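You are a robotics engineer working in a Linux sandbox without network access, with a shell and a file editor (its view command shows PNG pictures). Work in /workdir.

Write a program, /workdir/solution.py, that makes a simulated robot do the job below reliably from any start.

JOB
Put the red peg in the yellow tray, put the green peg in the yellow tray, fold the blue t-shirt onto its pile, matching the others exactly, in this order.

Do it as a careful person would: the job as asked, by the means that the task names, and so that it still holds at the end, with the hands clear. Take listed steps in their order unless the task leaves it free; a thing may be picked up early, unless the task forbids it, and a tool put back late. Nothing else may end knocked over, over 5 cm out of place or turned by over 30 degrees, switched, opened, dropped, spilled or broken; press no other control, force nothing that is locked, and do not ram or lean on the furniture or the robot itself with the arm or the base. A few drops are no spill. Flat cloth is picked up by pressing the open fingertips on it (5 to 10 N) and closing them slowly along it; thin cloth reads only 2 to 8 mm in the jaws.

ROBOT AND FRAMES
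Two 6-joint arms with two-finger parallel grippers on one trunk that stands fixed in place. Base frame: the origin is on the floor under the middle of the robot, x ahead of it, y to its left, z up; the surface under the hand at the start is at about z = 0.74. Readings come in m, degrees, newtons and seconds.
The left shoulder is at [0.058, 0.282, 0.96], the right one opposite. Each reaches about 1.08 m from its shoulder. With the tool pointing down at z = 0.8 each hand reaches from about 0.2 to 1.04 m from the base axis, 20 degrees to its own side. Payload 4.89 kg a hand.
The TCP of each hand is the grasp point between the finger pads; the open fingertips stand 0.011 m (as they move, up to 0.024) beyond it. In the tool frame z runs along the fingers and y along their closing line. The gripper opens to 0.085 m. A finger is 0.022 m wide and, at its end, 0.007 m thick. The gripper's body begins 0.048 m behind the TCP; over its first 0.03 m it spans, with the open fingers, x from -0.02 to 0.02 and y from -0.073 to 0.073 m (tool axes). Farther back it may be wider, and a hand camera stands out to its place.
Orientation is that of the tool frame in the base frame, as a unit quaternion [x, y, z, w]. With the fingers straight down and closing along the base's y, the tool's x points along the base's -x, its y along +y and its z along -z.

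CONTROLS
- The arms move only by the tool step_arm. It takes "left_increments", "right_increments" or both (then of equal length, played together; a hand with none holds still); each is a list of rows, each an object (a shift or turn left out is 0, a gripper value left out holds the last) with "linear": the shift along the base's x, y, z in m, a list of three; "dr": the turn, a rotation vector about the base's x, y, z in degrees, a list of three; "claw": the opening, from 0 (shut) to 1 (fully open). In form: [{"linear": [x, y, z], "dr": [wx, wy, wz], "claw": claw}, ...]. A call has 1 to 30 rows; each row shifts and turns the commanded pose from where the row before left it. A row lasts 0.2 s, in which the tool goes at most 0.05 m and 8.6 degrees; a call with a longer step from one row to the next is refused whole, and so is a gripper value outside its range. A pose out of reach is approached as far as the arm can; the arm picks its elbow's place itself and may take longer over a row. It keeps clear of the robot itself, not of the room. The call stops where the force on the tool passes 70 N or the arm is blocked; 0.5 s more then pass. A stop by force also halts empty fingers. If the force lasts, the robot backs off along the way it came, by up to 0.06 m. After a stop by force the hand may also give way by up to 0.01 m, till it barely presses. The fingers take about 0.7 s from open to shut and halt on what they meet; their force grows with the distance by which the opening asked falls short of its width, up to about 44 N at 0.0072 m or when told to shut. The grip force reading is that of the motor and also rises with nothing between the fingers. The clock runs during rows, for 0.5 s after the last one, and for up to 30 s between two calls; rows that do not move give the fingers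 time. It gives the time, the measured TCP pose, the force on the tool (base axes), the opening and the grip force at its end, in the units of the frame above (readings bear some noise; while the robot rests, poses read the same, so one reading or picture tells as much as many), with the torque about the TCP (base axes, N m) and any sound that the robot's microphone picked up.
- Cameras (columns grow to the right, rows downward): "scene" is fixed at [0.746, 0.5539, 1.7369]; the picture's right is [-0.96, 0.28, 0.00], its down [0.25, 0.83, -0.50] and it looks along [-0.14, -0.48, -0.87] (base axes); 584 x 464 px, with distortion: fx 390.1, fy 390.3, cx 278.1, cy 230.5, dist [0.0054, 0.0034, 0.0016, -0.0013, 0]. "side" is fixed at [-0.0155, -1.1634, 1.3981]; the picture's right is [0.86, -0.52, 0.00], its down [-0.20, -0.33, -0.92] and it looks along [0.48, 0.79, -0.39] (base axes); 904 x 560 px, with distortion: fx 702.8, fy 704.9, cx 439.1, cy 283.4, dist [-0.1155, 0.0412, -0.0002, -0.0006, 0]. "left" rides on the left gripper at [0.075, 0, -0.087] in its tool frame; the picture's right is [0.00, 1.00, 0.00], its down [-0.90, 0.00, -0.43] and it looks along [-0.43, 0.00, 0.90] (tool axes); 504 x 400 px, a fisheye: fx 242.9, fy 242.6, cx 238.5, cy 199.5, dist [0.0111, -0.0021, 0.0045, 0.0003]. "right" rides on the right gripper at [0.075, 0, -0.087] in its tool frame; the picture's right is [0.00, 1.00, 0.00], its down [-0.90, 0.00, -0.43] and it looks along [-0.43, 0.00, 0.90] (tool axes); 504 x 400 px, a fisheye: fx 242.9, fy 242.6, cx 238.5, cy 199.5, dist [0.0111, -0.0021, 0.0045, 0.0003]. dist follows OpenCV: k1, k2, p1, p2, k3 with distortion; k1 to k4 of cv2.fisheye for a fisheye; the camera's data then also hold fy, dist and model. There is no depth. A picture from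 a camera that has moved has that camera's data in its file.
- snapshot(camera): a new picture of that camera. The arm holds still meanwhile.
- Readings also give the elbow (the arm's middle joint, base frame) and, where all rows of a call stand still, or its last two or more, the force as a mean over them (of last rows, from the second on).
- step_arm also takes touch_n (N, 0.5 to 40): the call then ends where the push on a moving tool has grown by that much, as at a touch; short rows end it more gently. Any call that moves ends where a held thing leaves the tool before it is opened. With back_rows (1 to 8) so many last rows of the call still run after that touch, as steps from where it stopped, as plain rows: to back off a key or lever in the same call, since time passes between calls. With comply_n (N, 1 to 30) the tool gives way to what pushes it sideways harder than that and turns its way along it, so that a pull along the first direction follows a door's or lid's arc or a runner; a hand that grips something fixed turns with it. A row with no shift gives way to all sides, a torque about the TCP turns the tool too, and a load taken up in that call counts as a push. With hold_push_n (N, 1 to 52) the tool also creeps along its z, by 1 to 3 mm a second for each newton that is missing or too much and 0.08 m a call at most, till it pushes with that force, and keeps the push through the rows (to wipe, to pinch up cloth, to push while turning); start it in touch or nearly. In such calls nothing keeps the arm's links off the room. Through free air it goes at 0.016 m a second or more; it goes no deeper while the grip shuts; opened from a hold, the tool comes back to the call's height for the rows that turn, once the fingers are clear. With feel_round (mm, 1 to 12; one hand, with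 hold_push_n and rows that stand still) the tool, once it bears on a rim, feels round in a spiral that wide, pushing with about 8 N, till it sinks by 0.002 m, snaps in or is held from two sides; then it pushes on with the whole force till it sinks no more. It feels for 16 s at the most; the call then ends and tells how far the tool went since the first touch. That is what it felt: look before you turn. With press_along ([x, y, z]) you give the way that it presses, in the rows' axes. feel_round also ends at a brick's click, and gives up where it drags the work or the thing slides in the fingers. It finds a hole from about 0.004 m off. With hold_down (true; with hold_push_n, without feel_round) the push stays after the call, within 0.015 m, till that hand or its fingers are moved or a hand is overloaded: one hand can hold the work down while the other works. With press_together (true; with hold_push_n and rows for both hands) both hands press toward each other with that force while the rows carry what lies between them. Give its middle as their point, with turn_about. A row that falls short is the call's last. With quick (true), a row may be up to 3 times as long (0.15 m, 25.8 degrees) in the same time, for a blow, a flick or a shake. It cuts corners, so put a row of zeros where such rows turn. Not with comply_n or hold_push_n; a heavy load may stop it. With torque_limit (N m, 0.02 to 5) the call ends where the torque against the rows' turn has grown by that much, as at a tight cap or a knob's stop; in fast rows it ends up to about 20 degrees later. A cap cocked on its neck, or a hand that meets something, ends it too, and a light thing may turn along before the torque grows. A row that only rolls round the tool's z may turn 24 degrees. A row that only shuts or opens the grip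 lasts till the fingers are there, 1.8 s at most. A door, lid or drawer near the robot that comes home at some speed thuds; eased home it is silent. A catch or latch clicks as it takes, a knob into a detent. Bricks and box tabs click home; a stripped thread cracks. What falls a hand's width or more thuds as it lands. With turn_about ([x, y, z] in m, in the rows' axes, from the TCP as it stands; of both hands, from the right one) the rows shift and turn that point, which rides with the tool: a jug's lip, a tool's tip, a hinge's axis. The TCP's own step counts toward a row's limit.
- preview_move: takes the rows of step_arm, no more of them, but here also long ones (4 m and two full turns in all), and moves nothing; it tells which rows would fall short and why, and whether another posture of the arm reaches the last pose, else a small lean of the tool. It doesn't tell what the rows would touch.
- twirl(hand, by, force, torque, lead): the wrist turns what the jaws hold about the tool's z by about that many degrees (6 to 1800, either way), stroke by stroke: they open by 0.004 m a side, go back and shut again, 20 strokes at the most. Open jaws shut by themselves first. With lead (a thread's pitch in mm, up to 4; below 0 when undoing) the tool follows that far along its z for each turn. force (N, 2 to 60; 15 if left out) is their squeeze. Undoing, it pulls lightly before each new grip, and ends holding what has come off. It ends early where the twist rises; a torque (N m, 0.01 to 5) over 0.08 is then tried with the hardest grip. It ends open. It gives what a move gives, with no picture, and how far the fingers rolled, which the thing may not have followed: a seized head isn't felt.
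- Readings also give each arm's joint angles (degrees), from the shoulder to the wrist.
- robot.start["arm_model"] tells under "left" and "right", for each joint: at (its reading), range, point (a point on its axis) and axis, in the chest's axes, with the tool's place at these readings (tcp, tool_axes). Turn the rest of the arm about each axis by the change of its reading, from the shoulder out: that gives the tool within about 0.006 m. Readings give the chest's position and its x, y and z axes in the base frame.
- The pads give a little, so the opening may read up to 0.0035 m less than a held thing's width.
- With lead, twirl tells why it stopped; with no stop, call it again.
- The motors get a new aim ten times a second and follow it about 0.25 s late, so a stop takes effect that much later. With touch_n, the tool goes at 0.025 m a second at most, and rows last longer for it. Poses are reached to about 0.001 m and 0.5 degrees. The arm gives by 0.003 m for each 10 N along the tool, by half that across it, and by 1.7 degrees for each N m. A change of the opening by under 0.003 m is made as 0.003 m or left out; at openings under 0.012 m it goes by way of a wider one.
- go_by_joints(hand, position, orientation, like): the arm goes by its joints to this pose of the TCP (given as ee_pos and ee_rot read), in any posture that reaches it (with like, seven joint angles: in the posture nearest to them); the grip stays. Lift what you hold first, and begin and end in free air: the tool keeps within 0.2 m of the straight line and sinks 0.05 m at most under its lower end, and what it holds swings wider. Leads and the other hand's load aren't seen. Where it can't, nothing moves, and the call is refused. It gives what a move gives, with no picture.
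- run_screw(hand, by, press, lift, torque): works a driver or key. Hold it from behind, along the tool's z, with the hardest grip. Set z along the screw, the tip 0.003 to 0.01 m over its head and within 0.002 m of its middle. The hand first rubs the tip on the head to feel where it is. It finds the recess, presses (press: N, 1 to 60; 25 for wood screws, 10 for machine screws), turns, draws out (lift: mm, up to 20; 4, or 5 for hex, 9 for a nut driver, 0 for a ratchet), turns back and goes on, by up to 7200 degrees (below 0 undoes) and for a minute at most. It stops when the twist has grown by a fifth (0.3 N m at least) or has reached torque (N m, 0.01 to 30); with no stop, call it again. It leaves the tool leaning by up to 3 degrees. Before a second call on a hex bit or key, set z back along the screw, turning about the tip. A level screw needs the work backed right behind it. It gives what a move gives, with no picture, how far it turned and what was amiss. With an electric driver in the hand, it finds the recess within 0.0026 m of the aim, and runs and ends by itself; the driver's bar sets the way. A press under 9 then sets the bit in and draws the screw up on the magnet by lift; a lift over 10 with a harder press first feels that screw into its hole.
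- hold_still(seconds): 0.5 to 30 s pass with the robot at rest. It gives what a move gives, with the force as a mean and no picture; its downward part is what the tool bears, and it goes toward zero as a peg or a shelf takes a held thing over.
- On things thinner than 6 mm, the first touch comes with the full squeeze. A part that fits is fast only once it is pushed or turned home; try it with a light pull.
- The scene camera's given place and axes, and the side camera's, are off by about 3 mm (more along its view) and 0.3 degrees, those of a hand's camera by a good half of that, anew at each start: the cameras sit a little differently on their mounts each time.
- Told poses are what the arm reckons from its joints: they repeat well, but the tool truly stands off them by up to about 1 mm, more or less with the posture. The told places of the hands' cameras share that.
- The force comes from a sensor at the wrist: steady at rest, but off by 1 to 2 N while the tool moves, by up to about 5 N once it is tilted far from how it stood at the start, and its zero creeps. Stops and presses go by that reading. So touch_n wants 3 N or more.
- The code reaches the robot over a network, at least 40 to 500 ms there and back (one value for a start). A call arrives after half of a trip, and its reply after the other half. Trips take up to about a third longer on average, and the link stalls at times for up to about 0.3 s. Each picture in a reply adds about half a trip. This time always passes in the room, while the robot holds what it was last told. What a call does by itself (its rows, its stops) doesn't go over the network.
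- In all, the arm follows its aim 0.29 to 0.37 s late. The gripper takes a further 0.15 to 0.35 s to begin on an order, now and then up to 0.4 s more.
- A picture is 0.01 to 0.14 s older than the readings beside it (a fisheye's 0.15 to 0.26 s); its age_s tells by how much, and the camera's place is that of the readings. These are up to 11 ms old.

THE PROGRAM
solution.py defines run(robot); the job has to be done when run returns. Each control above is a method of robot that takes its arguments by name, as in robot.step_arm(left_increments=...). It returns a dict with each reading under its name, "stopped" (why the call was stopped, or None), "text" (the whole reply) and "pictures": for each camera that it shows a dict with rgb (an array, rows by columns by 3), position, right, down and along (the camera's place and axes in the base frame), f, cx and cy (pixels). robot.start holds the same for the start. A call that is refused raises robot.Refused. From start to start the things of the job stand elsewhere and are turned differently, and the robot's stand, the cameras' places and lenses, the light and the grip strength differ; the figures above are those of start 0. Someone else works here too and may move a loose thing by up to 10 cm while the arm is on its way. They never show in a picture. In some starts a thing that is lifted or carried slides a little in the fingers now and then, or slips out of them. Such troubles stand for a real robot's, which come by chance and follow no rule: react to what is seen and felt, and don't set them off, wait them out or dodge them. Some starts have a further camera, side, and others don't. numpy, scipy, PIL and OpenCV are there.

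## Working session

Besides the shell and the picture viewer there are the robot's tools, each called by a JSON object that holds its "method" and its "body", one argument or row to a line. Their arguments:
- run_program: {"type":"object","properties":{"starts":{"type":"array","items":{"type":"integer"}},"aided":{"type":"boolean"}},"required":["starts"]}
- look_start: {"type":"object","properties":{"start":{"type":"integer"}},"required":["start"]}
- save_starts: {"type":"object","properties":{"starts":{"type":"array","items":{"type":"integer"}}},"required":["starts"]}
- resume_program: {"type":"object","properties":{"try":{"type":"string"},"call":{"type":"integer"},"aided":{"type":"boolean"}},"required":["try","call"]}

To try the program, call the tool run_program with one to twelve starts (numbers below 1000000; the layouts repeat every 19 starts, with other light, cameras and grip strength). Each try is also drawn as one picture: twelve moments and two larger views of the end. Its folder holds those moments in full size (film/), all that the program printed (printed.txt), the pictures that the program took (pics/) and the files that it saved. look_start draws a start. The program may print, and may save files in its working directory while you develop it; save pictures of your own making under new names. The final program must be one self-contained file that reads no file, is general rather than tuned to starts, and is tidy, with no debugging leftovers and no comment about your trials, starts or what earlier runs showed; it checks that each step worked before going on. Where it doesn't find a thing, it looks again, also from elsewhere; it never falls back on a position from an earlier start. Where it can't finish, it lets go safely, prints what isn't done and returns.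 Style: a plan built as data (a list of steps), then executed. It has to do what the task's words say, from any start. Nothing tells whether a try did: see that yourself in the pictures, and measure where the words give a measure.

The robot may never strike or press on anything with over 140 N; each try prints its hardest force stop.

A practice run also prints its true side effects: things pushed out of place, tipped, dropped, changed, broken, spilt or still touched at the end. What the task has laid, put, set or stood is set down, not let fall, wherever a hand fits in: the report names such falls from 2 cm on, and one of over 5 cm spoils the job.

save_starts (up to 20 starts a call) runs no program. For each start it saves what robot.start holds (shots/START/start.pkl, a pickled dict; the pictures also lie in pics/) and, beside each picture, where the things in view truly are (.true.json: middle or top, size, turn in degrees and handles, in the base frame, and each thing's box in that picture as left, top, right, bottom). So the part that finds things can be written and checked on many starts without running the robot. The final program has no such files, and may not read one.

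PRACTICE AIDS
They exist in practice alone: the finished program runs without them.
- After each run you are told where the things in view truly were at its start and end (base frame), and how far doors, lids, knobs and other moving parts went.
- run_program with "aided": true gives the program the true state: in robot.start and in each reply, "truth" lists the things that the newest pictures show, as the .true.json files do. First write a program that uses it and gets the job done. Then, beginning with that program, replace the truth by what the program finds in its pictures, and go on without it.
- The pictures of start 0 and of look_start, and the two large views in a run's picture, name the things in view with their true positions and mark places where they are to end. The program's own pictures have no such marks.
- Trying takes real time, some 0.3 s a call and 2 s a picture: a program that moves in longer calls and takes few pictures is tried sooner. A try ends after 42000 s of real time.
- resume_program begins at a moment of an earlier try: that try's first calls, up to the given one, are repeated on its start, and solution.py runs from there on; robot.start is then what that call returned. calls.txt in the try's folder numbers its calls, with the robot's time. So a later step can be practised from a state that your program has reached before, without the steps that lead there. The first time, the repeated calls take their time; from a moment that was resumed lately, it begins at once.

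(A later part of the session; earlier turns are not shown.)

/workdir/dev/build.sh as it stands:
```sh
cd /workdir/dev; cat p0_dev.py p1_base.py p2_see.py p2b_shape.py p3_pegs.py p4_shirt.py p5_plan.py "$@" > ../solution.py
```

```bash
cd /workdir/dev; sed -n 1,300p p4_shirt.py
```

```text
# ---------------------------------------------------------------- handling cloth

FINGERTIP = 0.0225  # how far the half open fingertips stand beyond the TCP
PRESS, STIFFNESS = 6.0, 3300.0  # the force of the fingertips on the cloth, and how the arm gives
FIRM = 16.0  # the least squeeze in which cloth does not slide
PINCH = 0.045  # the opening from which a ridge of cloth is raised
NEARLY_SHUT = 0.009
ONE_LAYER, PAD_GIVE = 0.0026, 0.012  # a ridge of one layer reads under ONE_LAYER + PAD_GIVE / squeeze
INSET = 0.01 + PINCH / 2  # how far from an edge both fingertips stand on the cloth


def hold(hand, tip, yaw, lean=0.0, toward=0.0, spare=0.022):
    """The aim that puts the fingertips at tip, leaning as asked or as the reach demands."""
    rot = leaned(hand, tip, yaw, lean, toward, spare, FINGERTIP) or tool(yaw, *longest_lean(hand, tip))
    return Aim(tip - FINGERTIP * rot.apply([0, 0, 1]), rot)


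def angles_of(rot):
    """The yaw, the lean and the heading of the lean of a tool orientation."""
    fingers = rot.apply([0, 0, 1])
    lean, toward = heading_of((-fingers[2], length(fingers[:2]))), heading_of(fingers)
    return -(tool(0, lean, toward).inv() * rot).as_rotvec(degrees=True)[2], lean, toward


def fingertips(arms, hand):
    return arms.pos[hand] + FINGERTIP * arms.rot[hand].apply([0, 0, 1])


def tip_reach(gap):
    """How far the fingertips stand beyond the TCP at this opening."""
    return TIPS - 0.0575 + np.sqrt(0.0575 ** 2 - (gap / 2 - 0.006) ** 2)


def pressing(point, yaw, gap, lean, rake, height):
    """The aim with fingertips at a point, leaned along the heading yaw and raked across it."""
    tilt = lean * way(yaw) + rake * way(yaw + 90)
    rot = tool(yaw, length(tilt), heading_of(tilt))
    tip = at(point, TABLE + height + 0.0105 * np.sin(np.radians(abs(lean))))
    return Aim(tip - tip_reach(gap) * rot.apply([0, 0, 1]), rot, claw(gap))


def first_reached(hand, paths):
    for path in paths:
        if all(reaches(hand, aim.pos, aim.rot, 0.015) for aim in path):
            log("   grip", hand, path[0].pos.round(3), np.round(angles_of(path[0].rot)))  # dev
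            return path
    raise Unfinished("the shirt lies out of reach")


def pinch(hand, point, yaw):
    """Aims that raise a ridge along the heading yaw, the hand as upright as its reach allows."""
    tilts = sorted(((lean, rake) for lean in range(-24, 25, 4) for rake in range(-8, 9, 4)),
                   key=lambda tilt: abs(tilt[0]) + 4 * abs(tilt[1]))
    return first_reached(hand, ([pressing(point, yaw, gap, *tilt, 0.0) for gap in (PINCH, NEARLY_SHUT)]
                                for tilt in tilts))


def scoop(hand, edge, yaw, opening, thickness):
    """Aims that keep the inner fingertip pressed on the cloth while the outer one closes in along the table.

    The frame edge lies where the outer fingertip starts and points away from the cloth.
    """
    inward = np.sign(wrap(yaw - edge.heading))

    def aim(gap, lean):
        rake = min(np.arcsin(thickness / (gap + 0.007)), np.radians(18))
        return pressing(edge.point(gap / 2 - opening), yaw, gap, lean, inward * np.degrees(rake),
                        thickness - gap / 2 * np.sin(rake) - 0.002)

    def path(lean):
        aims = [aim(gap, lean) for gap in np.linspace(opening, 0.015, 4)]
        return aims + [aims[-1]._replace(claw=claw(NEARLY_SHUT))]

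    return first_reached(hand, map(path, sorted(range(-24, 25, 4), key=abs)))


def squeezing(pos, pause):
    """Aims that halt the fingers at an opening before they shut: cloth met in full swing is held only softly."""
    eased = pos + [0, 0, 0.0012]
    return [Aim(eased, claw=claw(pause)), Aim(pos), Aim(eased), Aim(pos, claw=0.0), Aim(eased), Aim(pos)]


def take_cloth(job, **paths):
    """Press the open fingertips on the cloth and close them along it until they hold it firmly."""
    arms = job.arms

    def over(rise):
        return {hand: path[0]._replace(pos=path[0].pos + [0, 0, rise]) for hand, path in paths.items()}

    carry(job, over(0.08), over(0.04))
    free = {hand: arms.force(hand)[2] for hand in paths}
    carry(job, over(0.014), over(0.005), over(0.0))
    for hand, path in paths.items():
        sink = np.clip((PRESS + free[hand] - arms.force(hand)[2]) / STIFFNESS, -0.002, 0.003)
        paths[hand] = [aim._replace(pos=aim.pos - [0, 0, sink]) for aim in path]
    arms.move({hand: path + squeezing(path[-1].pos, NEARLY_SHUT) for hand, path in paths.items()}, 0.007)
    for slack in (0.0015, 0.004, 0.0015, 0.004, 0.0025):
        weak = [hand for hand in paths if arms.squeeze(hand) < FIRM]
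        if weak:
            arms.move({hand: squeezing(paths[hand][-1].pos, arms.width(hand) + slack) for hand in weak})
    expect(all(0.0015 < arms.width(hand) < 0.025 for hand in paths), "the fingers did not get hold of the shirt")


def take_all_layers(job, grip):
    """Take the cloth along the path grip(hand, attempt), and anew where a hand has caught only the top layer."""
    arms = job.arms
    paths = {hand: grip(hand, 0) for hand in HANDS}
    take_cloth(job, **paths)
    for attempt in (1, 2):
        thin = [hand for hand in paths if arms.width(hand) < ONE_LAYER + PAD_GIVE / max(arms.squeeze(hand), 8)]
        thin = [hand for hand in paths if (hand in thin or INJECT(DEV["stage"] + " " + hand)) and not INJECT("blind")]  # dev
        log("   thin", thin)  # dev
        if not thin:
            break
        arms.move({hand: paths[hand][::-1] for hand in thin}, 0.007)
        release(job, *thin, opening=OPENING * paths[thin[0]][0].claw)
        if V.get("peek"): arms.picture(thin[0])  # dev
        paths = {hand: grip(hand, attempt) for hand in thin}
        take_cloth(job, **paths)


def pull_taut(job, most):
    """Draw the right hand away from the left until the cloth pulls. Gives the spacing of the fingertips."""
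    arms = job.arms

    def span():
        return (fingertips(arms, "right") - fingertips(arms, "left"))[:2]

    away = max(most / length(span()) - 1, 0) * span()
    arms.go("right", Aim(arms.pos["right"] + at(away, 0)), step=0.004, touch_n=3)
    log("   taut", round(length(span()), 3), "of", round(most, 3))  # dev
    return length(span()) - 0.003


def release(job, *hands, opening=0.04):
    arms = job.arms
    paths = {}
    for hand in hands:
        back = arms.pos[hand] - 0.035 * arms.rot[hand].apply([0, 0, 1])
        inward = 0.02 * way(heading_of(arm_base(hand) - back)) * (length((arm_base(hand) - back)[:2]) > 0.7)
        paths[hand] = [Aim(claw=claw(opening)), Aim(back), Aim(back + at(inward, 0.035))]
    arms.move(paths)


def carry(job, *stations, step=ROW_SHIFT):
    """Take the held cloth through stations, each of which gives an aim for the hands that hold it."""
    arms = job.arms
    arms.move({hand: [station[hand] for station in stations] for hand in stations[0]}, step)
    stop = arms.reading["stopped"] or ""
    arrived = arms.missed < 0.08 if "other arm" in stop else not stop and arms.missed < 0.04
    expect(arrived, "the arms did not get where they had to")


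def swing(job, goal, yaws, count=5):
    """Stations on the way to goal, between which the line through both hands turns evenly."""
    start = [fingertips(job.arms, hand) for hand in HANDS]
    end = [goal[hand].pos + FINGERTIP * goal[hand].rot.apply([0, 0, 1]) for hand in HANDS]
    first, last = (heading_of(right - left) for left, right in (start, end))
    stations = []
    for share in np.arange(1, count) / count:
        left, right = np.add(start, share * np.subtract(end, start))
        spacing = np.interp(share, (0, 1), [length((right - left)[:2]) for left, right in (start, end)])
        half = spacing / 2 * way(first + share * wrap(last - first))
        middle = (left + right)[:2] / 2
        stations.append({hand: hold(hand, at(middle + sign * half, tip[2]), np.interp(share, (0, 1), yaws))
                         for hand, sign, tip in zip(HANDS, (-1, 1), (left, right))})
    return stations + [goal]


def loose_shirt(job, top):
    x, y = top.xy[..., 0], top.xy[..., 1]
    on_table = (x > job.table.near - 0.06) & (x < job.table.far) & (y < job.table.left)
    parts = top.patches(top.cloth & on_table & ~job.pile.holds(top.xy, 0.015), 0.02)
    return Shape(top, parts[0]) if parts else None


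def look_at_shirt(job):
    job.shirt = search(job, "the shirt", lambda top: loose_shirt(job, top), first=(0.03, 0.05))
    return job.shirt


# ---------------------------------------------------------------- spreading the shirt

ALONG = range(60, 121, 4)  # headings of a shirt that lies along the front edge with its collar to the left


def neck_y(job):
    """Where the neckline lies while the shirt is folded along the table's front edge."""
    return float(np.clip(job.pile.origin[1] + 0.9, 0.415, 0.485))


def hang_and_lay(job, yaw, left_y, spacing, drop, end_x, end_lean=0.0, slack=0.0):
    """Hang the shirt from both hands over the back of the table and lay it down toward the robot."""
    def station(x, z, lean):
        return {hand: hold(hand, at((x, y), z), 90, lean, 0) for hand, y in zip(HANDS, (left_y, left_y - spacing))}

    start_x = min(end_x + drop + 0.04, job.table.far - 0.07, 1.02)
    low = TABLE + 0.008 + 0.022 * np.sin(np.radians(end_lean))
    carry(job, *swing(job, station(start_x, TABLE + drop + 0.01, 15), (yaw, 90)))
    if slack:
        spacing = pull_taut(job, spacing + slack)
    carry(job, *[station(start_x, TABLE + drop + 0.01, 15)] * 2, station(start_x - 0.075, TABLE + drop - 0.07, 15),
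          station((start_x + end_x) / 2 - 0.03, TABLE + 0.43 * drop, end_lean),
          station(end_x + 0.03, low + 0.02, end_lean), station(end_x, low, end_lean), step=0.04)
    release(job, *HANDS)


def lay_flat(job, yaw):
    """Hang the shirt by one side, held at the shoulder and at the hem, and lay it along the front edge."""
    hang_and_lay(job, yaw, neck_y(job) - 0.075, 0.54, 0.56, max(job.table.near, 0.37), slack=0.06)


def lay_by_shoulders(job, grips, yaw):
    """Hang the shirt by its shoulders and let the hem land flat, then take one side by both ends and lay it down."""
    arms = job.arms
    take_cloth(job, **{hand: pinch(hand, grip, yaw) for hand, grip in zip(HANDS, grips)})
    spacing = length(grips[0] - grips[1]) - PINCH - 0.01
    lane = Frame((max(job.table.near + 0.06, 0.36), max(0.12, job.pile.origin[1] + 0.63)), 6)
    run = max(min(job.table.near + 0.53, 0.96) - lane.origin[0], 0.46)

    def shoulders(along, z):
        tips = at(lane.point(along), z - 0.03), at(lane.point(along + 0.01, -spacing), z)
        return {hand: hold(hand, tip, lane.heading, 20, lane.heading) for hand, tip in zip(HANDS, tips)}

    hanging = shoulders(0.0, 1.4)
    carry(job, *swing(job, hanging, (yaw, lane.heading), 3), hanging, hanging, shoulders(0.08, 1.395),
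          shoulders(run, 1.0))
    release(job, "right")
    arms.go("right", Aim(at(lane.point(0.12, -0.16), 1.08), tool(), 1.0))
    top = Top([arms.picture("right")], TABLE + 0.003)
    if "DRY" in globals(): top = DRY_TOP(job, [lane.point(0.02, 0.02), lane.point(0.02, -0.45), lane.point(0.4, -0.45), lane.point(0.4, 0.02)])  # dev
    lower_part = loose_shirt(job, top)
    expect(lower_part, "cannot see the hem")
    corner = Frame(lower_part.farthest(lane.heading + 140), lane.heading)
    take_cloth(job, right=pinch("right", corner.point(0.025, -INSET), lane.heading))
    lay_flat(job, lane.heading)


def open_heap(job):
    neck, fit = job.shirt.collar(TO_CUFF, TO_CUFF)
    log("   heap", neck.origin.round(3), round(neck.heading, 1), round(fit, 2))  # dev
    expect(fit > 0.42, "cannot make out the shoulders of the shirt")
    lay_by_shoulders(job, (neck.point(-0.068, 0.215), neck.point(-0.035, -0.143)), neck.heading)


def neck_by_side(shirt):
    """Where the neckline of a shirt that lies along the front edge belongs, judged by its far side."""
    rough = Frame((shirt.points[:, 0].mean(), shirt.points[:, 1].min() + HEM), 90)
    side = shirt.side(rough, -0.55, -0.34, -1)
    hem, shoulder = shirt.ends(side, INSET)
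    return Frame(side.point(min(hem + HEM, shoulder + 0.036), HALF_BODY), side.heading)


def turn_over(job):
    """Lift the shirt by its far side, so that its folds fall open, or by its shoulders if it flares from a twist."""
    shirt = job.shirt
    neck, fit = shirt.collar(TO_FOLD, TO_FOLD, ALONG)
    if fit < 0.72:
        neck = neck_by_side(shirt)
    far, near = shirt.across(neck, -0.068)
    shoulder = neck.point(-0.068, max(far + INSET, -0.215))
    side = shirt.side(neck, -0.55, -0.34, -1)
    log("   turn over", neck.origin.round(3), round(neck.heading, 1), round(fit, 2), "side", round(side.heading, 1), far, near)  # dev
    if INJECT("twist"): side.heading += 20  # dev
    if abs(side.heading - neck.heading) > 6:
        lay_by_shoulders(job, (shoulder, neck.point(-0.035, min(near - INSET, 0.143))), neck.heading - 180)
    else:
        corner = side.point(shirt.ends(side, INSET)[0] + 0.025, INSET)
        take_cloth(job, left=pinch("left", shoulder, neck.heading), right=pinch("right", corner, side.heading))
        lay_flat(job, neck.heading)


def spread_shirt(job):
    """Open the shirt out in the way that suits how it lies."""
    shirt = look_at_shirt(job)
    log("   spread", round(shirt.area, 3), np.ptp(shirt.outline[:, 1]).round(3))  # dev
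    if np.ptp(shirt.outline[:, 1]) > 0.62 or shirt.area > 0.21:
        turn_over(job)
    else:
        open_heap(job)


# ---------------------------------------------------------------- folding

HALF_WIDTH = 0.14  # of the folded shirt
ROLL = 0.004  # how much more cloth a rounded fold takes than shows from above
RIDGE = 0.012  # how far outside the line on which it is pinched a fold has to be
NEAR_END, FAR_END = -0.177, 0.183  # from the middle of the pile to where the fold and the tips of the collar belong
UPPER_HALF = FAR_END - NEAR_END
HALF_FOLD = 0.025  # how much cloth the half fold takes up in its bend
PRINT = np.array([-0.216, 0.005])  # from the neckline


def print_on(top, mask):
    marks = [top.xy[printed].mean(axis=0) for printed in top.prints() if mask[printed].mean() > 0.9]
    if "DRY" in globals(): return DRY_PRINT()  # dev
    return marks[0] if marks else None


def check_flat(job):
```

```bash
cd /workdir/dev; sed -n 300,600p p4_shirt.py; cat e21.py r16.py f.py
```

```text
def check_flat(job):
    """The shirt has to lie open and face up. Finds both ends of the far fold line."""
    shirt = look_at_shirt(job)
    neck, fit = shirt.collar(TO_FOLD, TO_SHOULDER, ALONG)
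    side = shirt.side(neck, -0.6, -0.32, -1)
    flap = HALF_BODY - HALF_WIDTH - RIDGE
    hem = shirt.ends(side, flap)[0]
    job.grips = neck.point(-0.038, -HALF_WIDTH - RIDGE), side.point(hem + 0.025, flap)
    log("   flat", neck.origin.round(3), round(neck.heading, 1), round(fit, 2), "side", round(side.heading, 1), neck.local(side.point(hem)).round(3), round(shirt.area, 3), print_on(shirt.top, shirt.mask))  # dev
    expect(print_on(shirt.top, shirt.mask) is not None, "the shirt lies face down")
    expect(fit > 0.6 and length(neck.local(side.point(hem)) + (HEM, HALF_BODY)) < 0.065, "the shirt does not lie flat")


def fold_first_side(job):
    """Pinch the far fold line and turn the shirt over by it, so that this side falls on its back."""
    grips = dict(zip(HANDS, job.grips))
    yaw = heading_of(grips["left"] - grips["right"])

    def grip(hand, attempt):
        if attempt:
            grips[hand] = grips[hand] + (0.03 if hand == "right" else -0.015) * way(yaw)
        return pinch(hand, grips[hand], yaw)

    take_all_layers(job, grip)
    hang_and_lay(job, yaw, neck_y(job) - 0.038, length(grips["left"] - grips["right"]) + 0.033,
                 HALF_WIDTH + HALF_SPAN + 0.02 - PINCH / 2, max(job.table.near + 0.005, 0.405) + PINCH / 2, 12)


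def check_first_fold(job):
    """The fold has to run straight beside the collar. Finds the second fold line, its sleeve and its corner."""
    shirt = look_at_shirt(job)
    neck, fit = shirt.collar(TO_FOLD, TO_SHOULDER, ALONG)
    first = shirt.side(neck, -0.6, -0.08, 1)
    fold = Frame(first.point(0, -2 * HALF_WIDTH), first.heading)
    local = fold.local(shirt.points)
    sleeve = local[local[:, 1] < local[:, 1].min() + 0.04 + PINCH / 2].mean(axis=0)
    side = shirt.side(fold, -0.6, -0.32, -1)
    corner = fold.local(side.point(shirt.ends(side, 0.035)[0] + 0.025, 0.002 + PINCH / 2))
    job.frame, job.grips = fold, (sleeve, corner)
    log("   one side", neck.origin.round(3), round(neck.heading, 1), round(fit, 2), "fold", round(first.heading, 1), first.local(neck.origin).round(3), "sleeve", sleeve.round(3), "corner", corner.round(3), round(shirt.area, 3))  # dev
    expect(fit > 0.65 and abs(first.local(neck.origin)[1] + HALF_WIDTH) < 0.018, "the first fold is out of place")
    expect(length(sleeve - (-0.163, -0.179)) < 0.05 and length(corner - (-0.63, -0.072)) < 0.05,
           "the second side does not lie open")


def fold_second_side(job):
    """Take the far sleeve and the far corner of the hem and lay them over the back."""
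    fold, grips = job.frame, dict(zip(HANDS, job.grips))
    take_cloth(job, **{hand: pinch(hand, fold.point(*grip), fold.heading) for hand, grip in grips.items()})

    def station(share, height):
        aims = {}
        for hand, (along, left) in grips.items():
            flap = -left - PINCH / 2
            tip = at(fold.point(along, left + share * (flap - 2 * ROLL - left)), TABLE + 0.02 + height * flap)
            aims[hand] = hold(hand, tip, fold.heading, share * 15, fold.heading - 90)
        return aims

    carry(job, station(0.2, 0.38), station(0.42, 0.8), station(0.6, 0.8), station(0.86, 0.27), station(1.0, 0.0),
          step=0.04)
    release(job, *HANDS)


def check_second_fold(job):
    """The shirt has to be an even strip with the collar in its middle. Finds its middle line."""
    shirt = look_at_shirt(job)
    neck, fit = shirt.collar(TO_FOLD, TO_FOLD, ALONG)
    job.frame = strip = shirt.middle_line(neck, -0.6, -0.08)
    edges = np.abs([shirt.across(strip, along) for along in np.linspace(-0.6, -0.05, 12)])
    log("   strip", neck.origin.round(3), round(neck.heading, 1), round(fit, 2), round(strip.heading, 1), strip.local(neck.origin).round(3), "edges", edges.T.round(3).tolist())  # dev
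    expect(fit > 0.65 and abs(strip.local(neck.origin)[1]) < 0.023 and np.abs(edges - 0.135).max() < 0.022,
           "the second fold is out of place")


def fold_in_half(job):
    """Scoop up both shoulder corners and roll them over onto the hem, so low that the sleeves cannot swing out."""
    shirt, strip = job.shirt, job.frame
    slant = 30
    hem = np.mean([shirt.ends(strip, left)[0] for left in (-0.11, 0.0, 0.11)])
    job.hem = Frame(strip.point(hem), strip.heading)
    job.hem_corners = [strip.point(hem, side) for side in shirt.across(strip, hem + 0.03)]
    crease = NECK_TIP[0] - UPPER_HALF - HALF_FOLD / 2
    signs, sides, starts = dict(zip(HANDS, (-1, 1))), dict(zip(HANDS, shirt.across(strip, -0.045))), {}

    def grip(hand, attempt):
        sign, opening = signs[hand], 0.05 + 0.007 * attempt
        corner = Frame(strip.point(shirt.ends(strip, sign * 0.12)[1] - 0.006, sides[hand] - sign * 0.002),
                       strip.heading + sign * slant)
        edge = Frame(corner.point(0.008 + 0.003 * attempt), corner.heading)
        starts[hand] = strip.local(edge.point(0.002 - opening))
        return scoop(hand, edge, corner.heading - 90, opening, 0.004 + 0.001 * attempt)

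    take_all_layers(job, grip)
    log("      starts", starts, "hem", round(hem, 3), "crease", round(crease, 3))  # dev
    middle, spread = (starts["left"] + starts["right"]) / 2, starts["right"] - starts["left"]
    flap = middle[0] - crease

    def station(past, height, turn, ahead=0.0, wider=0.0):
        """The hands this far past the crease, their wrists following the cloth that has turned by so much."""
        aims = {}
        for hand, sign in signs.items():
            tip = strip.point(crease - past + sign * spread[0] / 2 * way(turn)[0],
                              middle[1] + sign * (spread[1] + wider) / 2)
            yaw = strip.heading - 90 + sign * heading_of(way(slant) * (1, way(turn)[0]))
            lean = np.degrees(np.arcsin(way(slant)[1] * way(turn)[1]))
            roll = Rotation.from_euler("x", -ahead * (hand == "right"), degrees=True)
            rot = tool(yaw, lean, yaw + 90 - sign * 90) * roll
            aims[hand] = hold(hand, at(tip, TABLE + 0.02 + height), *angles_of(rot))
        return aims

    end = flap + 0.005
    carry(job, station(0.03 - flap, 0.045, 35, 35), station(0.125 - flap, 0.11, 80, 55),
          station(-0.05, 0.13, 100, 40, 0.004), station(0.06, 0.13, 120, 20, 0.008),
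          station(end - 0.12, 0.12, 135, 5, 0.012), station(end - 0.012, 0.05, 165, 0, 0.02),
          station(end, 0.0, 180, 0, 0.02), step=0.09)
    release(job, *HANDS)


def see_bundle(job):
    """The folded shirt and a frame in the middle of its fold that points to its collar."""
    look_at_shirt(job)
    shirt = loose_shirt(job, Top(job.pictures, TABLE + 0.014))
    if "DRY" in globals(): shirt = job.shirt  # dev
    middle = shirt.middle_line(job.hem, 0.04, 0.24)
    fold = np.mean([shirt.ends(middle, left)[1] for left in (-0.09, 0, 0.09)])
    return shirt, Frame(middle.point(fold), middle.heading - 180)


def check_half_fold(job):
    """The folded shirt has to be square and of the pile's size, with its print in the middle."""
    shirt, bundle = see_bundle(job)
    note(lambda: ("   bundle", bundle.origin.round(3), round(bundle.heading, 1), "hem", bundle.local(job.hem.origin).round(3), "lengths", [round(float(shirt.ends(bundle, s)[1]), 3) for s in (0.12, 0.071, 0, -0.071, -0.12)], "widths", [np.round(shirt.across(bundle, u), 3).tolist() for u in (0.03, 0.1, 0.15, 0.2, 0.25)]))  # dev
    mark = print_on(Top(job.pictures, TABLE + 0.025), shirt.top.grown(shirt.mask, 0.02))
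    expect(mark is not None, "the front of the shirt does not show")
    neck = bundle.local(mark) - PRINT
    log("   neck by print", neck.round(3))  # dev
    job.frame, job.halves = bundle, (bundle.local(job.hem.origin)[0], neck[0] + 0.012)
    job.hem_sides = [bundle.local(corner)[1] for corner in job.hem_corners]
    widest = np.abs([shirt.across(bundle, along) for along in np.linspace(0.03, 0.26, 12)]).max()
    expect(widest < 0.19 and abs(neck[1]) < 0.045 and abs(job.halves[1] - UPPER_HALF) < 0.05,
           "the half fold is not square")


# ---------------------------------------------------------------- onto the pile

def slide_bundle(job):
    """Press on both ends of the fold and slide the folded shirt to where the left hand reaches its open end."""
    bundle = job.frame
    for by in np.arange(0, 0.2, 0.02):
        if reaches("left", at(job.hem.point(0.02 + by, -HALF_WIDTH), TABLE + 0.03), tool(0, 8, bundle.heading)):
            break
    log("   slide", by)  # dev
    if not by:
        return

    def station(back, height):
        return {hand: hold(hand, at(bundle.point(0.05 - back, sign * 0.115), TABLE + height), bundle.heading + 90,
                           8, bundle.heading - sign * 90)._replace(claw=claw(0.04))
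                for hand, sign in zip(HANDS, (1, -1))}

    carry(job, station(0, 0.1), station(0, 0.05))
    carry(job, station(0, 0.0215), station(0, 0.0125), station(0, 0.0085))
    carry(job, station(by + 0.02, 0.0085), station(by + 0.02, 0.07), step=0.025)
    shift = (by + 0.015) * way(job.hem.heading)
    job.hem = Frame(job.hem.origin + shift, job.hem.heading)
    job.hem_corners = job.hem_corners + shift


def push_pile(job, by):
    """Slide the pile this far to the left with the open fingertips of the right hand."""
    pile, sign = job.pile, np.sign(by)
    rot = tool(pile.heading - sign * 90, 35, pile.heading + sign * 90)
    side = pile.point(0, -sign * (pile.size[1] / 2 + 0.009))

    def aim(ahead, height, opening=None):
        return Aim(at(side + [0, ahead], TABLE + 0.0105 + height) - 0.011 * rot.apply([0, 0, 1]), rot, opening)

    job.arms.go("right", aim(-sign * 0.04, 0.16, 1.0), aim(-sign * 0.03, 0.02))
    job.arms.go("right", aim(-sign * 0.025, 0), aim(by, 0), aim(by - sign * 0.03, 0.003), step=0.02)
    job.arms.go("right", aim(by - sign * 0.06, 0.14))
    job.pile = Box(pile.origin + [0, by], pile.heading, pile.size)


def bring_pile_near(job):
    """Slide the pile to the left if the left hand does not reach where it has to lay the shirt."""
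    for by in np.arange(0, 0.3, 0.02):
        shoulder = at(job.pile.point(0.105, 0.095) + [0, by], PILE_TOP + 0.02)
        rot = leaned("left", shoulder, 0, spare=0.01, beyond=FINGERTIP)
        if rot and angles_of(rot)[1] < 55:
            break
    log("   push", by)  # dev
    if by:
        push_pile(job, by + 0.015)


def rise_over_pile(job):
    """Take the left hand out of the way and hold the right one over the pile."""
    job.arms.move({"left": [Aim(at((0.55, 0.2), 1.15), tool(), 1.0)],
                   "right": [hover("right", job.pile.point(0.05), 1.14, job.pile.heading, 1.0)]})


def put_pile_back(job):
    by = (job.pile_home - job.pile.origin)[1]
    if abs(by) > 0.012:
        rise_over_pile(job)
        push_pile(job, by)


def see_pile(job):
    """Find the pile again by its outline or, where the shirt touches it, by its print."""
    pile = job.pile
    top = Top.around(job.pictures, PILE_TOP - 0.012, pile.origin, 0.26, 0.002)
    found = find_pile(top)
    if not found or found.size[1] > pile.size[1] + 0.02:
        top = Top.around(job.pictures, PILE_TOP - 0.003, pile.origin, 0.26, 0.002)
        mark = print_on(top, pile.holds(top.xy, 0.06))
        expect(mark is not None, "cannot see the pile")
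        found = Box(mark - (PRINT + (0.158, -0.004)) @ pile.axes, pile.heading, pile.size)
        log("   by print", found)  # dev
        if length(found.origin - pile.origin) < 0.012:
            found = pile
    log("   pile", job.pile, "->", found)  # dev
    job.pile = found
    return found


def lay_on_pile(job):
    """Scoop up all layers at both shoulders, lift the folded shirt and lay it on the pile, fold first."""
    shirt, bundle = see_bundle(job)
    pile = see_pile(job)
    lower, upper = job.halves
    drop = min(lower - 0.018, 0.268)
    signs = dict(zip(HANDS, (1, -1)))
    paths, grips = {}, []
    for (hand, sign), side, hem_side in zip(signs.items(), shirt.across(bundle, drop)[::-1], job.hem_sides):
        opening = np.clip(0.048 + sign * (side - hem_side), 0.055, 0.075)
        edge = Frame(bundle.point(drop, side + sign * 0.005), bundle.heading + sign * 90)
        paths[hand] = scoop(hand, edge, bundle.heading, opening, 0.008)
        grips.append(side - sign * (opening - 0.013))
        log("     ", hand, "overhang", round(sign * (side - hem_side), 3), "opening", round(opening, 3))  # dev
    take_cloth(job, **paths)
    middle, spacing = np.mean(grips), grips[0] - grips[1]

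    def station(frame, floor, along, height, forward=0.0, inward=15.0):
        aims = {}
        for hand, sign in signs.items():
            tilt = np.array([forward, -sign * inward]) @ frame.axes
            tip = at(frame.point(along, middle + sign * spacing / 2), floor + height)
            aims[hand] = hold(hand, tip, frame.heading, length(tilt), heading_of(tilt), 0.01)
        return aims

    carry(job, station(bundle, TABLE, drop - 0.015, 0.06), station(bundle, TABLE, drop - 0.09, 0.19),
          station(bundle, TABLE, 0.09, drop + 0.11, 0, 5))
    spacing += 0.01
    near = (NEAR_END + FAR_END - np.clip(upper, 0.34, 0.385)) / 2
    end = near + drop
    clear = -16, 2  # a lean that keeps the left wrist away from the right arm
    hanging = station(pile, PILE_TOP, near - 0.01, drop + 0.05, *clear)
    carry(job, *swing(job, hanging, (bundle.heading, pile.heading)))
    carry(job, station(pile, PILE_TOP, near + 0.005, drop - 0.015, *clear),
          station(pile, PILE_TOP, end - 0.12, 0.145, 21), station(pile, PILE_TOP, end - 0.025, 0.06, 35),
          station(pile, PILE_TOP, end, 0.024, 35, 20), step=0.035)
    release(job, *HANDS, opening=0.05)


def pat_shoulders(job):
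    """Pat down the humps that the fingers have left at the shoulders."""
    pile = job.pile
    rise_over_pile(job)
    for spot in ((0.045, 0.11), (0.09, 0.115), (0.045, -0.11), (0.09, -0.115)):
        aims = [Aim(at(pile.point(*spot), PILE_TOP + height + tip_reach(OPENING)), tool(pile.heading + 90), 1.0)
                for height in (0.06, 0.03, 0.008, 0.008, 0.06)]
        job.arms.go("right", *aims)


def check_result(job):
    """The shirt has to lie square on its pile, the pile in its place and both pegs in the tray."""
    pile = job.pile
    rise_over_pile(job)
    picture = job.arms.picture("right")
    if "DRY" in globals(): return  # dev
    top = Top.around([picture], PILE_TOP + 0.012, pile.origin, 0.36, 0.0015)
    parts, mark = top.patches(top.cloth, 0.02), print_on(top, top.cloth)
    expect(parts and mark is not None, "the shirt does not lie face up on its pile")
    stack = Box.around(top.xy[parts[0]], pile.heading)
    note(lambda: ("   on pile", pile, *(f(pile.local(top.xy[parts[0]]), axis=0).round(3) for f in (np.min, np.max)), "neck", (pile.local(mark) - PRINT).round(3), stack, "fill", round(parts[0].sum() * top.cell ** 2 / stack.size.prod(), 3)))  # dev
    expect((stack.size < pile.size + 0.04).all() and length(stack.local(mark) - PRINT - (0.165, 0)) < 0.035,
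           "the shirt does not match its pile")
    expect(length(stack.origin - job.pile_home) < 0.04, "the pile is not back in its place")
    top = Top.around([picture], TABLE + TRAY_FLOOR + PEG_MIDDLE, job.tray.origin, 0.15)
    for colour in ("red", "green"):
        peg = find_peg(top, colour, job.table)
        expect(peg and job.tray.holds(peg.origin), f"the {colour} peg is not in the tray")




def BEGIN(job):
    import copy
    V.clear(); V.update(copy.deepcopy(RESUME)); log('V', V); log_truth(job.arms.robot.start)
    job.table, job.tray, job.pile = WORLD; job.pile_home = job.pile.origin
    return [step.action.__name__ for step in PLAN].index(V['begin'])
WORLD = Table(0.397, 1.155, 0.64, -0.948), Box([0.8812, -0.545], -90.0, [0.145, 0.1225]), Box([0.6115, -0.5771], 3.1, [0.3508, 0.2778])
RESUME = dict(begin='check_flat', inject=['blind'], stop='fold_second_side')
```

```bash
cd /workdir; sh dev/build.sh; python3 -c "import ast;ast.parse(open('solution.py').read())"; tail -5 solution.py; cd dev; CL=.03 PH=2 NOISE=3 timeout 500 python3 -W ignore dry.py 4 16 2>&1 | tail -12
```

```text
            if step.fallback is None or setbacks > MOST_SETBACKS:
                print("Not done: " + "; ".join(names[index:]) + ".")
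                return
            index = names.index(step.fallback)
    print("Both pegs are in the tray and the shirt is folded on its pile.")
start 4
Both pegs are in the tray and the shirt is folded on its pile.
  t 145.5
start 16
Both pegs are in the tray and the shirt is folded on its pile.
  t 164.6
```

{"method": "run_program", "body": {
  "starts": [42,43,44,52,54,56]
}}

```text
start 42: the program ran to its end; ended at 295 s after 150 calls; force stops 0; side effects: none; picture: runs/034_start42/film.png
truly, at the start (base frame, m): red peg middle [0.721, 0.437, 0.748], turned 94.0 degrees; peg tray top [0.88, -0.49, 0.744], turned -90.0 degrees; green peg middle [0.907, 0.302, 0.748], turned -121.0 degrees; blue t-shirt middle [0.64, -0.028, 0.749], its own corners (two of the hem, then the upper outer ends) [[0.663, -0.054, 0.767], [0.637, 0.068, 0.75], [0.677, -0.141, 0.771], [0.698, 0.289, 0.741]], the middle of its top edge [0.793, -0.084, 0.742], 44% lying open; folded blue t-shirt middle [0.611, -0.525, 0.769], turned -91.0 degrees; folded blue t-shirt middle [0.628, -0.534, 0.749], turned -94.0 degrees
truly, at the end (base frame, m): red peg middle [0.874, -0.516, 0.752], turned 179.0 degrees; peg tray top [0.88, -0.49, 0.744], turned -90.0 degrees; green peg middle [0.874, -0.467, 0.752], turned -178.0 degrees; blue t-shirt middle [0.593, -0.523, 0.791], its own corners (two of the hem, then the upper outer ends) [[0.72, -0.422, 0.791], [0.728, -0.556, 0.786], [0.644, -0.488, 0.802], [0.6, -0.461, 0.784]], the middle of its top edge [0.774, -0.523, 0.781], 30% lying open; folded blue t-shirt middle [0.611, -0.525, 0.769], turned -91.0 degrees; folded blue t-shirt middle [0.628, -0.534, 0.749], turned -94.0 degrees
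Both pegs are in the tray and the shirt is folded on its pile.

start 43: the program ran to its end; ended at 307 s after 146 calls; force stops 0; side effects: none; picture: runs/034_start43/film.png
truly, at the start (base frame, m): red peg middle [0.693, 0.313, 0.748], turned 23.0 degrees; peg tray top [0.78, -0.49, 0.744], turned -90.0 degrees; green peg middle [0.818, 0.288, 0.748], turned -155.0 degrees; blue t-shirt middle [0.5, -0.032, 0.749], its own corners (two of the hem, then the upper outer ends) [[0.528, -0.053, 0.767], [0.48, 0.062, 0.75], [0.558, -0.136, 0.771], [0.5, 0.29, 0.741]], the middle of its top edge [0.661, -0.059, 0.742], 44% lying open; folded blue t-shirt middle [0.517, -0.503, 0.769], turned -85.0 degrees; folded blue t-shirt middle [0.534, -0.504, 0.749], turned -87.0 degrees; yellow tray middle [0.78, -0.49, 0.755], turned -90.0 degrees
truly, at the end (base frame, m): red peg middle [0.778, -0.505, 0.752], turned 2.0 degrees; peg tray top [0.778, -0.471, 0.744], turned -95.0 degrees; green peg middle [0.797, -0.399, 0.748], turned 172.0 degrees; blue t-shirt middle [0.5, -0.032, 0.749], its own corners (two of the hem, then the upper outer ends) [[0.528, -0.053, 0.767], [0.48, 0.062, 0.75], [0.558, -0.136, 0.771], [0.5, 0.29, 0.741]], the middle of its top edge [0.661, -0.059, 0.742], 44% lying open; yellow tray middle [0.778, -0.471, 0.755], turned -95.0 degrees; folded blue t-shirt middle [0.517, -0.503, 0.769], turned -85.0 degrees; folded blue t-shirt middle [0.534, -0.504, 0.749], turned -87.0 degrees
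Could not put the green peg in the tray: the green peg would not go into the tray.
Not done: put the green peg in the tray; spread the shirt; check that it lies flat; fold the first side; check the first fold; fold the second side; check the second fold; fold the shirt in half; check the half fold; slide the shirt within reach; slide the pile within reach; lay the shirt on the pile; slide the pile back; pat the shoulders flat; check the result.

start 44: the program ran to its end; ended at 307 s after 140 calls; force stops 0; side effects: none; picture: runs/034_start44/film.png
truly, at the start (base frame, m): red peg middle [0.74, 0.283, 0.748], turned 111.0 degrees; peg tray top [0.88, -0.49, 0.744], turned -90.0 degrees; green peg middle [0.548, 0.339, 0.748], turned 91.0 degrees; blue t-shirt middle [0.641, -0.023, 0.749], its own corners (two of the hem, then the upper outer ends) [[0.661, -0.052, 0.767], [0.652, 0.073, 0.75], [0.662, -0.139, 0.771], [0.735, 0.278, 0.761]], the middle of its top edge [0.786, -0.1, 0.742], 44% lying open; folded blue t-shirt middle [0.612, -0.467, 0.769], turned -92.0 degrees; folded blue t-shirt middle [0.628, -0.479, 0.749], turned -95.0 degrees; yellow tray middle [0.88, -0.49, 0.755], turned -90.0 degrees
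truly, at the end (base frame, m): red peg middle [0.877, -0.514, 0.752], turned 180.0 degrees; peg tray top [0.88, -0.49, 0.744], turned -90.0 degrees; green peg middle [0.878, -0.47, 0.752], turned 2.0 degrees; blue t-shirt middle [0.596, -0.471, 0.79], its own corners (two of the hem, then the upper outer ends) [[0.734, -0.386, 0.791], [0.723, -0.524, 0.787], [0.646, -0.449, 0.8], [0.634, -0.449, 0.784]], the middle of its top edge [0.778, -0.472, 0.781], 30% lying open; folded blue t-shirt middle [0.612, -0.467, 0.769], turned -92.0 degrees; folded blue t-shirt middle [0.628, -0.479, 0.749], turned -95.0 degrees
Both pegs are in the tray and the shirt is folded on its pile.

start 52: the program ran to its end; ended at 367 s after 175 calls; force stops 0; side effects: none; picture: runs/034_start52/film.png
truly, at the start (base frame, m): red peg middle [0.818, 0.352, 0.748], turned -67.0 degrees; peg tray top [0.93, -0.59, 0.744], turned -90.0 degrees; green peg middle [0.791, 0.211, 0.748], turned 152.0 degrees; blue t-shirt middle [0.671, -0.157, 0.749], its own corners (two of the hem, then the upper outer ends) [[0.697, -0.18, 0.767], [0.657, -0.062, 0.75], [0.721, -0.264, 0.771], [0.693, 0.165, 0.741]], the middle of its top edge [0.829, -0.195, 0.742], 44% lying open; folded blue t-shirt middle [0.664, -0.576, 0.769], turned -88.0 degrees
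truly, at the end (base frame, m): red peg middle [0.927, -0.615, 0.752], turned -1.0 degrees; peg tray top [0.93, -0.59, 0.744], turned -90.0 degrees; green peg middle [0.929, -0.567, 0.752], turned -179.0 degrees; blue t-shirt middle [0.649, -0.584, 0.791], its own corners (two of the hem, then the upper outer ends) [[0.773, -0.446, 0.788], [0.787, -0.638, 0.788], [0.707, -0.538, 0.793], [0.632, -0.53, 0.802]], the middle of its top edge [0.832, -0.57, 0.781], 30% lying open; folded blue t-shirt middle [0.661, -0.574, 0.769], turned -86.0 degrees; folded blue t-shirt middle [0.679, -0.571, 0.749], turned -88.0 degrees; yellow tray middle [0.93, -0.59, 0.755], turned -90.0 degrees
Both pegs are in the tray and the shirt is folded on its pile.

start 54: the program ran to its end; ended at 287 s after 136 calls; force stops 0; side effects: none; picture: runs/034_start54/film.png
truly, at the start (base frame, m): red peg middle [0.656, 0.27, 0.748], turned 175.0 degrees; peg tray top [0.88, -0.54, 0.744], turned -90.0 degrees; green peg middle [0.849, 0.316, 0.748], turned 49.0 degrees; blue t-shirt middle [0.621, -0.107, 0.749], its own corners (two of the hem, then the upper outer ends) [[0.647, -0.13, 0.767], [0.607, -0.012, 0.75], [0.671, -0.214, 0.771], [0.643, 0.215, 0.741]], the middle of its top edge [0.779, -0.145, 0.742], 44% lying open; folded blue t-shirt middle [0.616, -0.575, 0.769], turned -87.0 degrees; folded blue t-shirt middle [0.632, -0.578, 0.749], turned -89.0 degrees
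truly, at the end (base frame, m): red peg middle [0.879, -0.578, 0.752], turned -179.0 degrees; peg tray top [0.88, -0.543, 0.744], turned -90.0 degrees; green peg middle [0.877, -0.53, 0.752], turned 2.0 degrees; blue t-shirt middle [0.593, -0.571, 0.79], its own corners (two of the hem, then the upper outer ends) [[0.703, -0.489, 0.792], [0.733, -0.619, 0.789], [0.658, -0.534, 0.784], [0.593, -0.497, 0.79]], the middle of its top edge [0.776, -0.551, 0.781], 30% lying open; folded blue t-shirt middle [0.613, -0.571, 0.769], turned -86.0 degrees; folded blue t-shirt middle [0.63, -0.568, 0.749], turned -88.0 degrees; yellow tray middle [0.88, -0.543, 0.755], turned -90.0 degrees
Both pegs are in the tray and the shirt is folded on its pile.

start 56: the program ran to its end; ended at 237 s after 106 calls; force stops 0; side effects: none; picture: runs/034_start56/film.png
truly, at the start (base frame, m): red peg middle [0.535, 0.333, 0.748], turned -24.0 degrees; peg tray top [0.73, -0.44, 0.744], turned -90.0 degrees; green peg middle [0.518, 0.434, 0.748], turned -91.0 degrees; blue t-shirt middle [0.471, -0.007, 0.749], its own corners (two of the hem, then the upper outer ends) [[0.497, -0.03, 0.767], [0.457, 0.088, 0.75], [0.521, -0.114, 0.771], [0.493, 0.315, 0.741]], the middle of its top edge [0.629, -0.045, 0.742], 44% lying open; yellow tray middle [0.73, -0.44, 0.755], turned -90.0 degrees; folded blue t-shirt middle [0.458, -0.471, 0.769], turned -86.0 degrees; folded blue t-shirt middle [0.474, -0.474, 0.749], turned -89.0 degrees
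truly, at the end (base frame, m): red peg middle [0.728, -0.465, 0.752], turned 1.0 degrees; peg tray top [0.73, -0.44, 0.744], turned -90.0 degrees; green peg middle [0.728, -0.417, 0.752], turned 0.0 degrees; blue t-shirt middle [0.441, -0.467, 0.791], its own corners (two of the hem, then the upper outer ends) [[0.568, -0.362, 0.792], [0.573, -0.515, 0.786], [0.494, -0.431, 0.8], [0.427, -0.397, 0.784]], the middle of its top edge [0.625, -0.452, 0.781], 29% lying open; folded blue t-shirt middle [0.458, -0.471, 0.769], turned -86.0 degrees; folded blue t-shirt middle [0.474, -0.474, 0.749], turned -89.0 degrees
Both pegs are in the tray and the shirt is folded on its pile.
```

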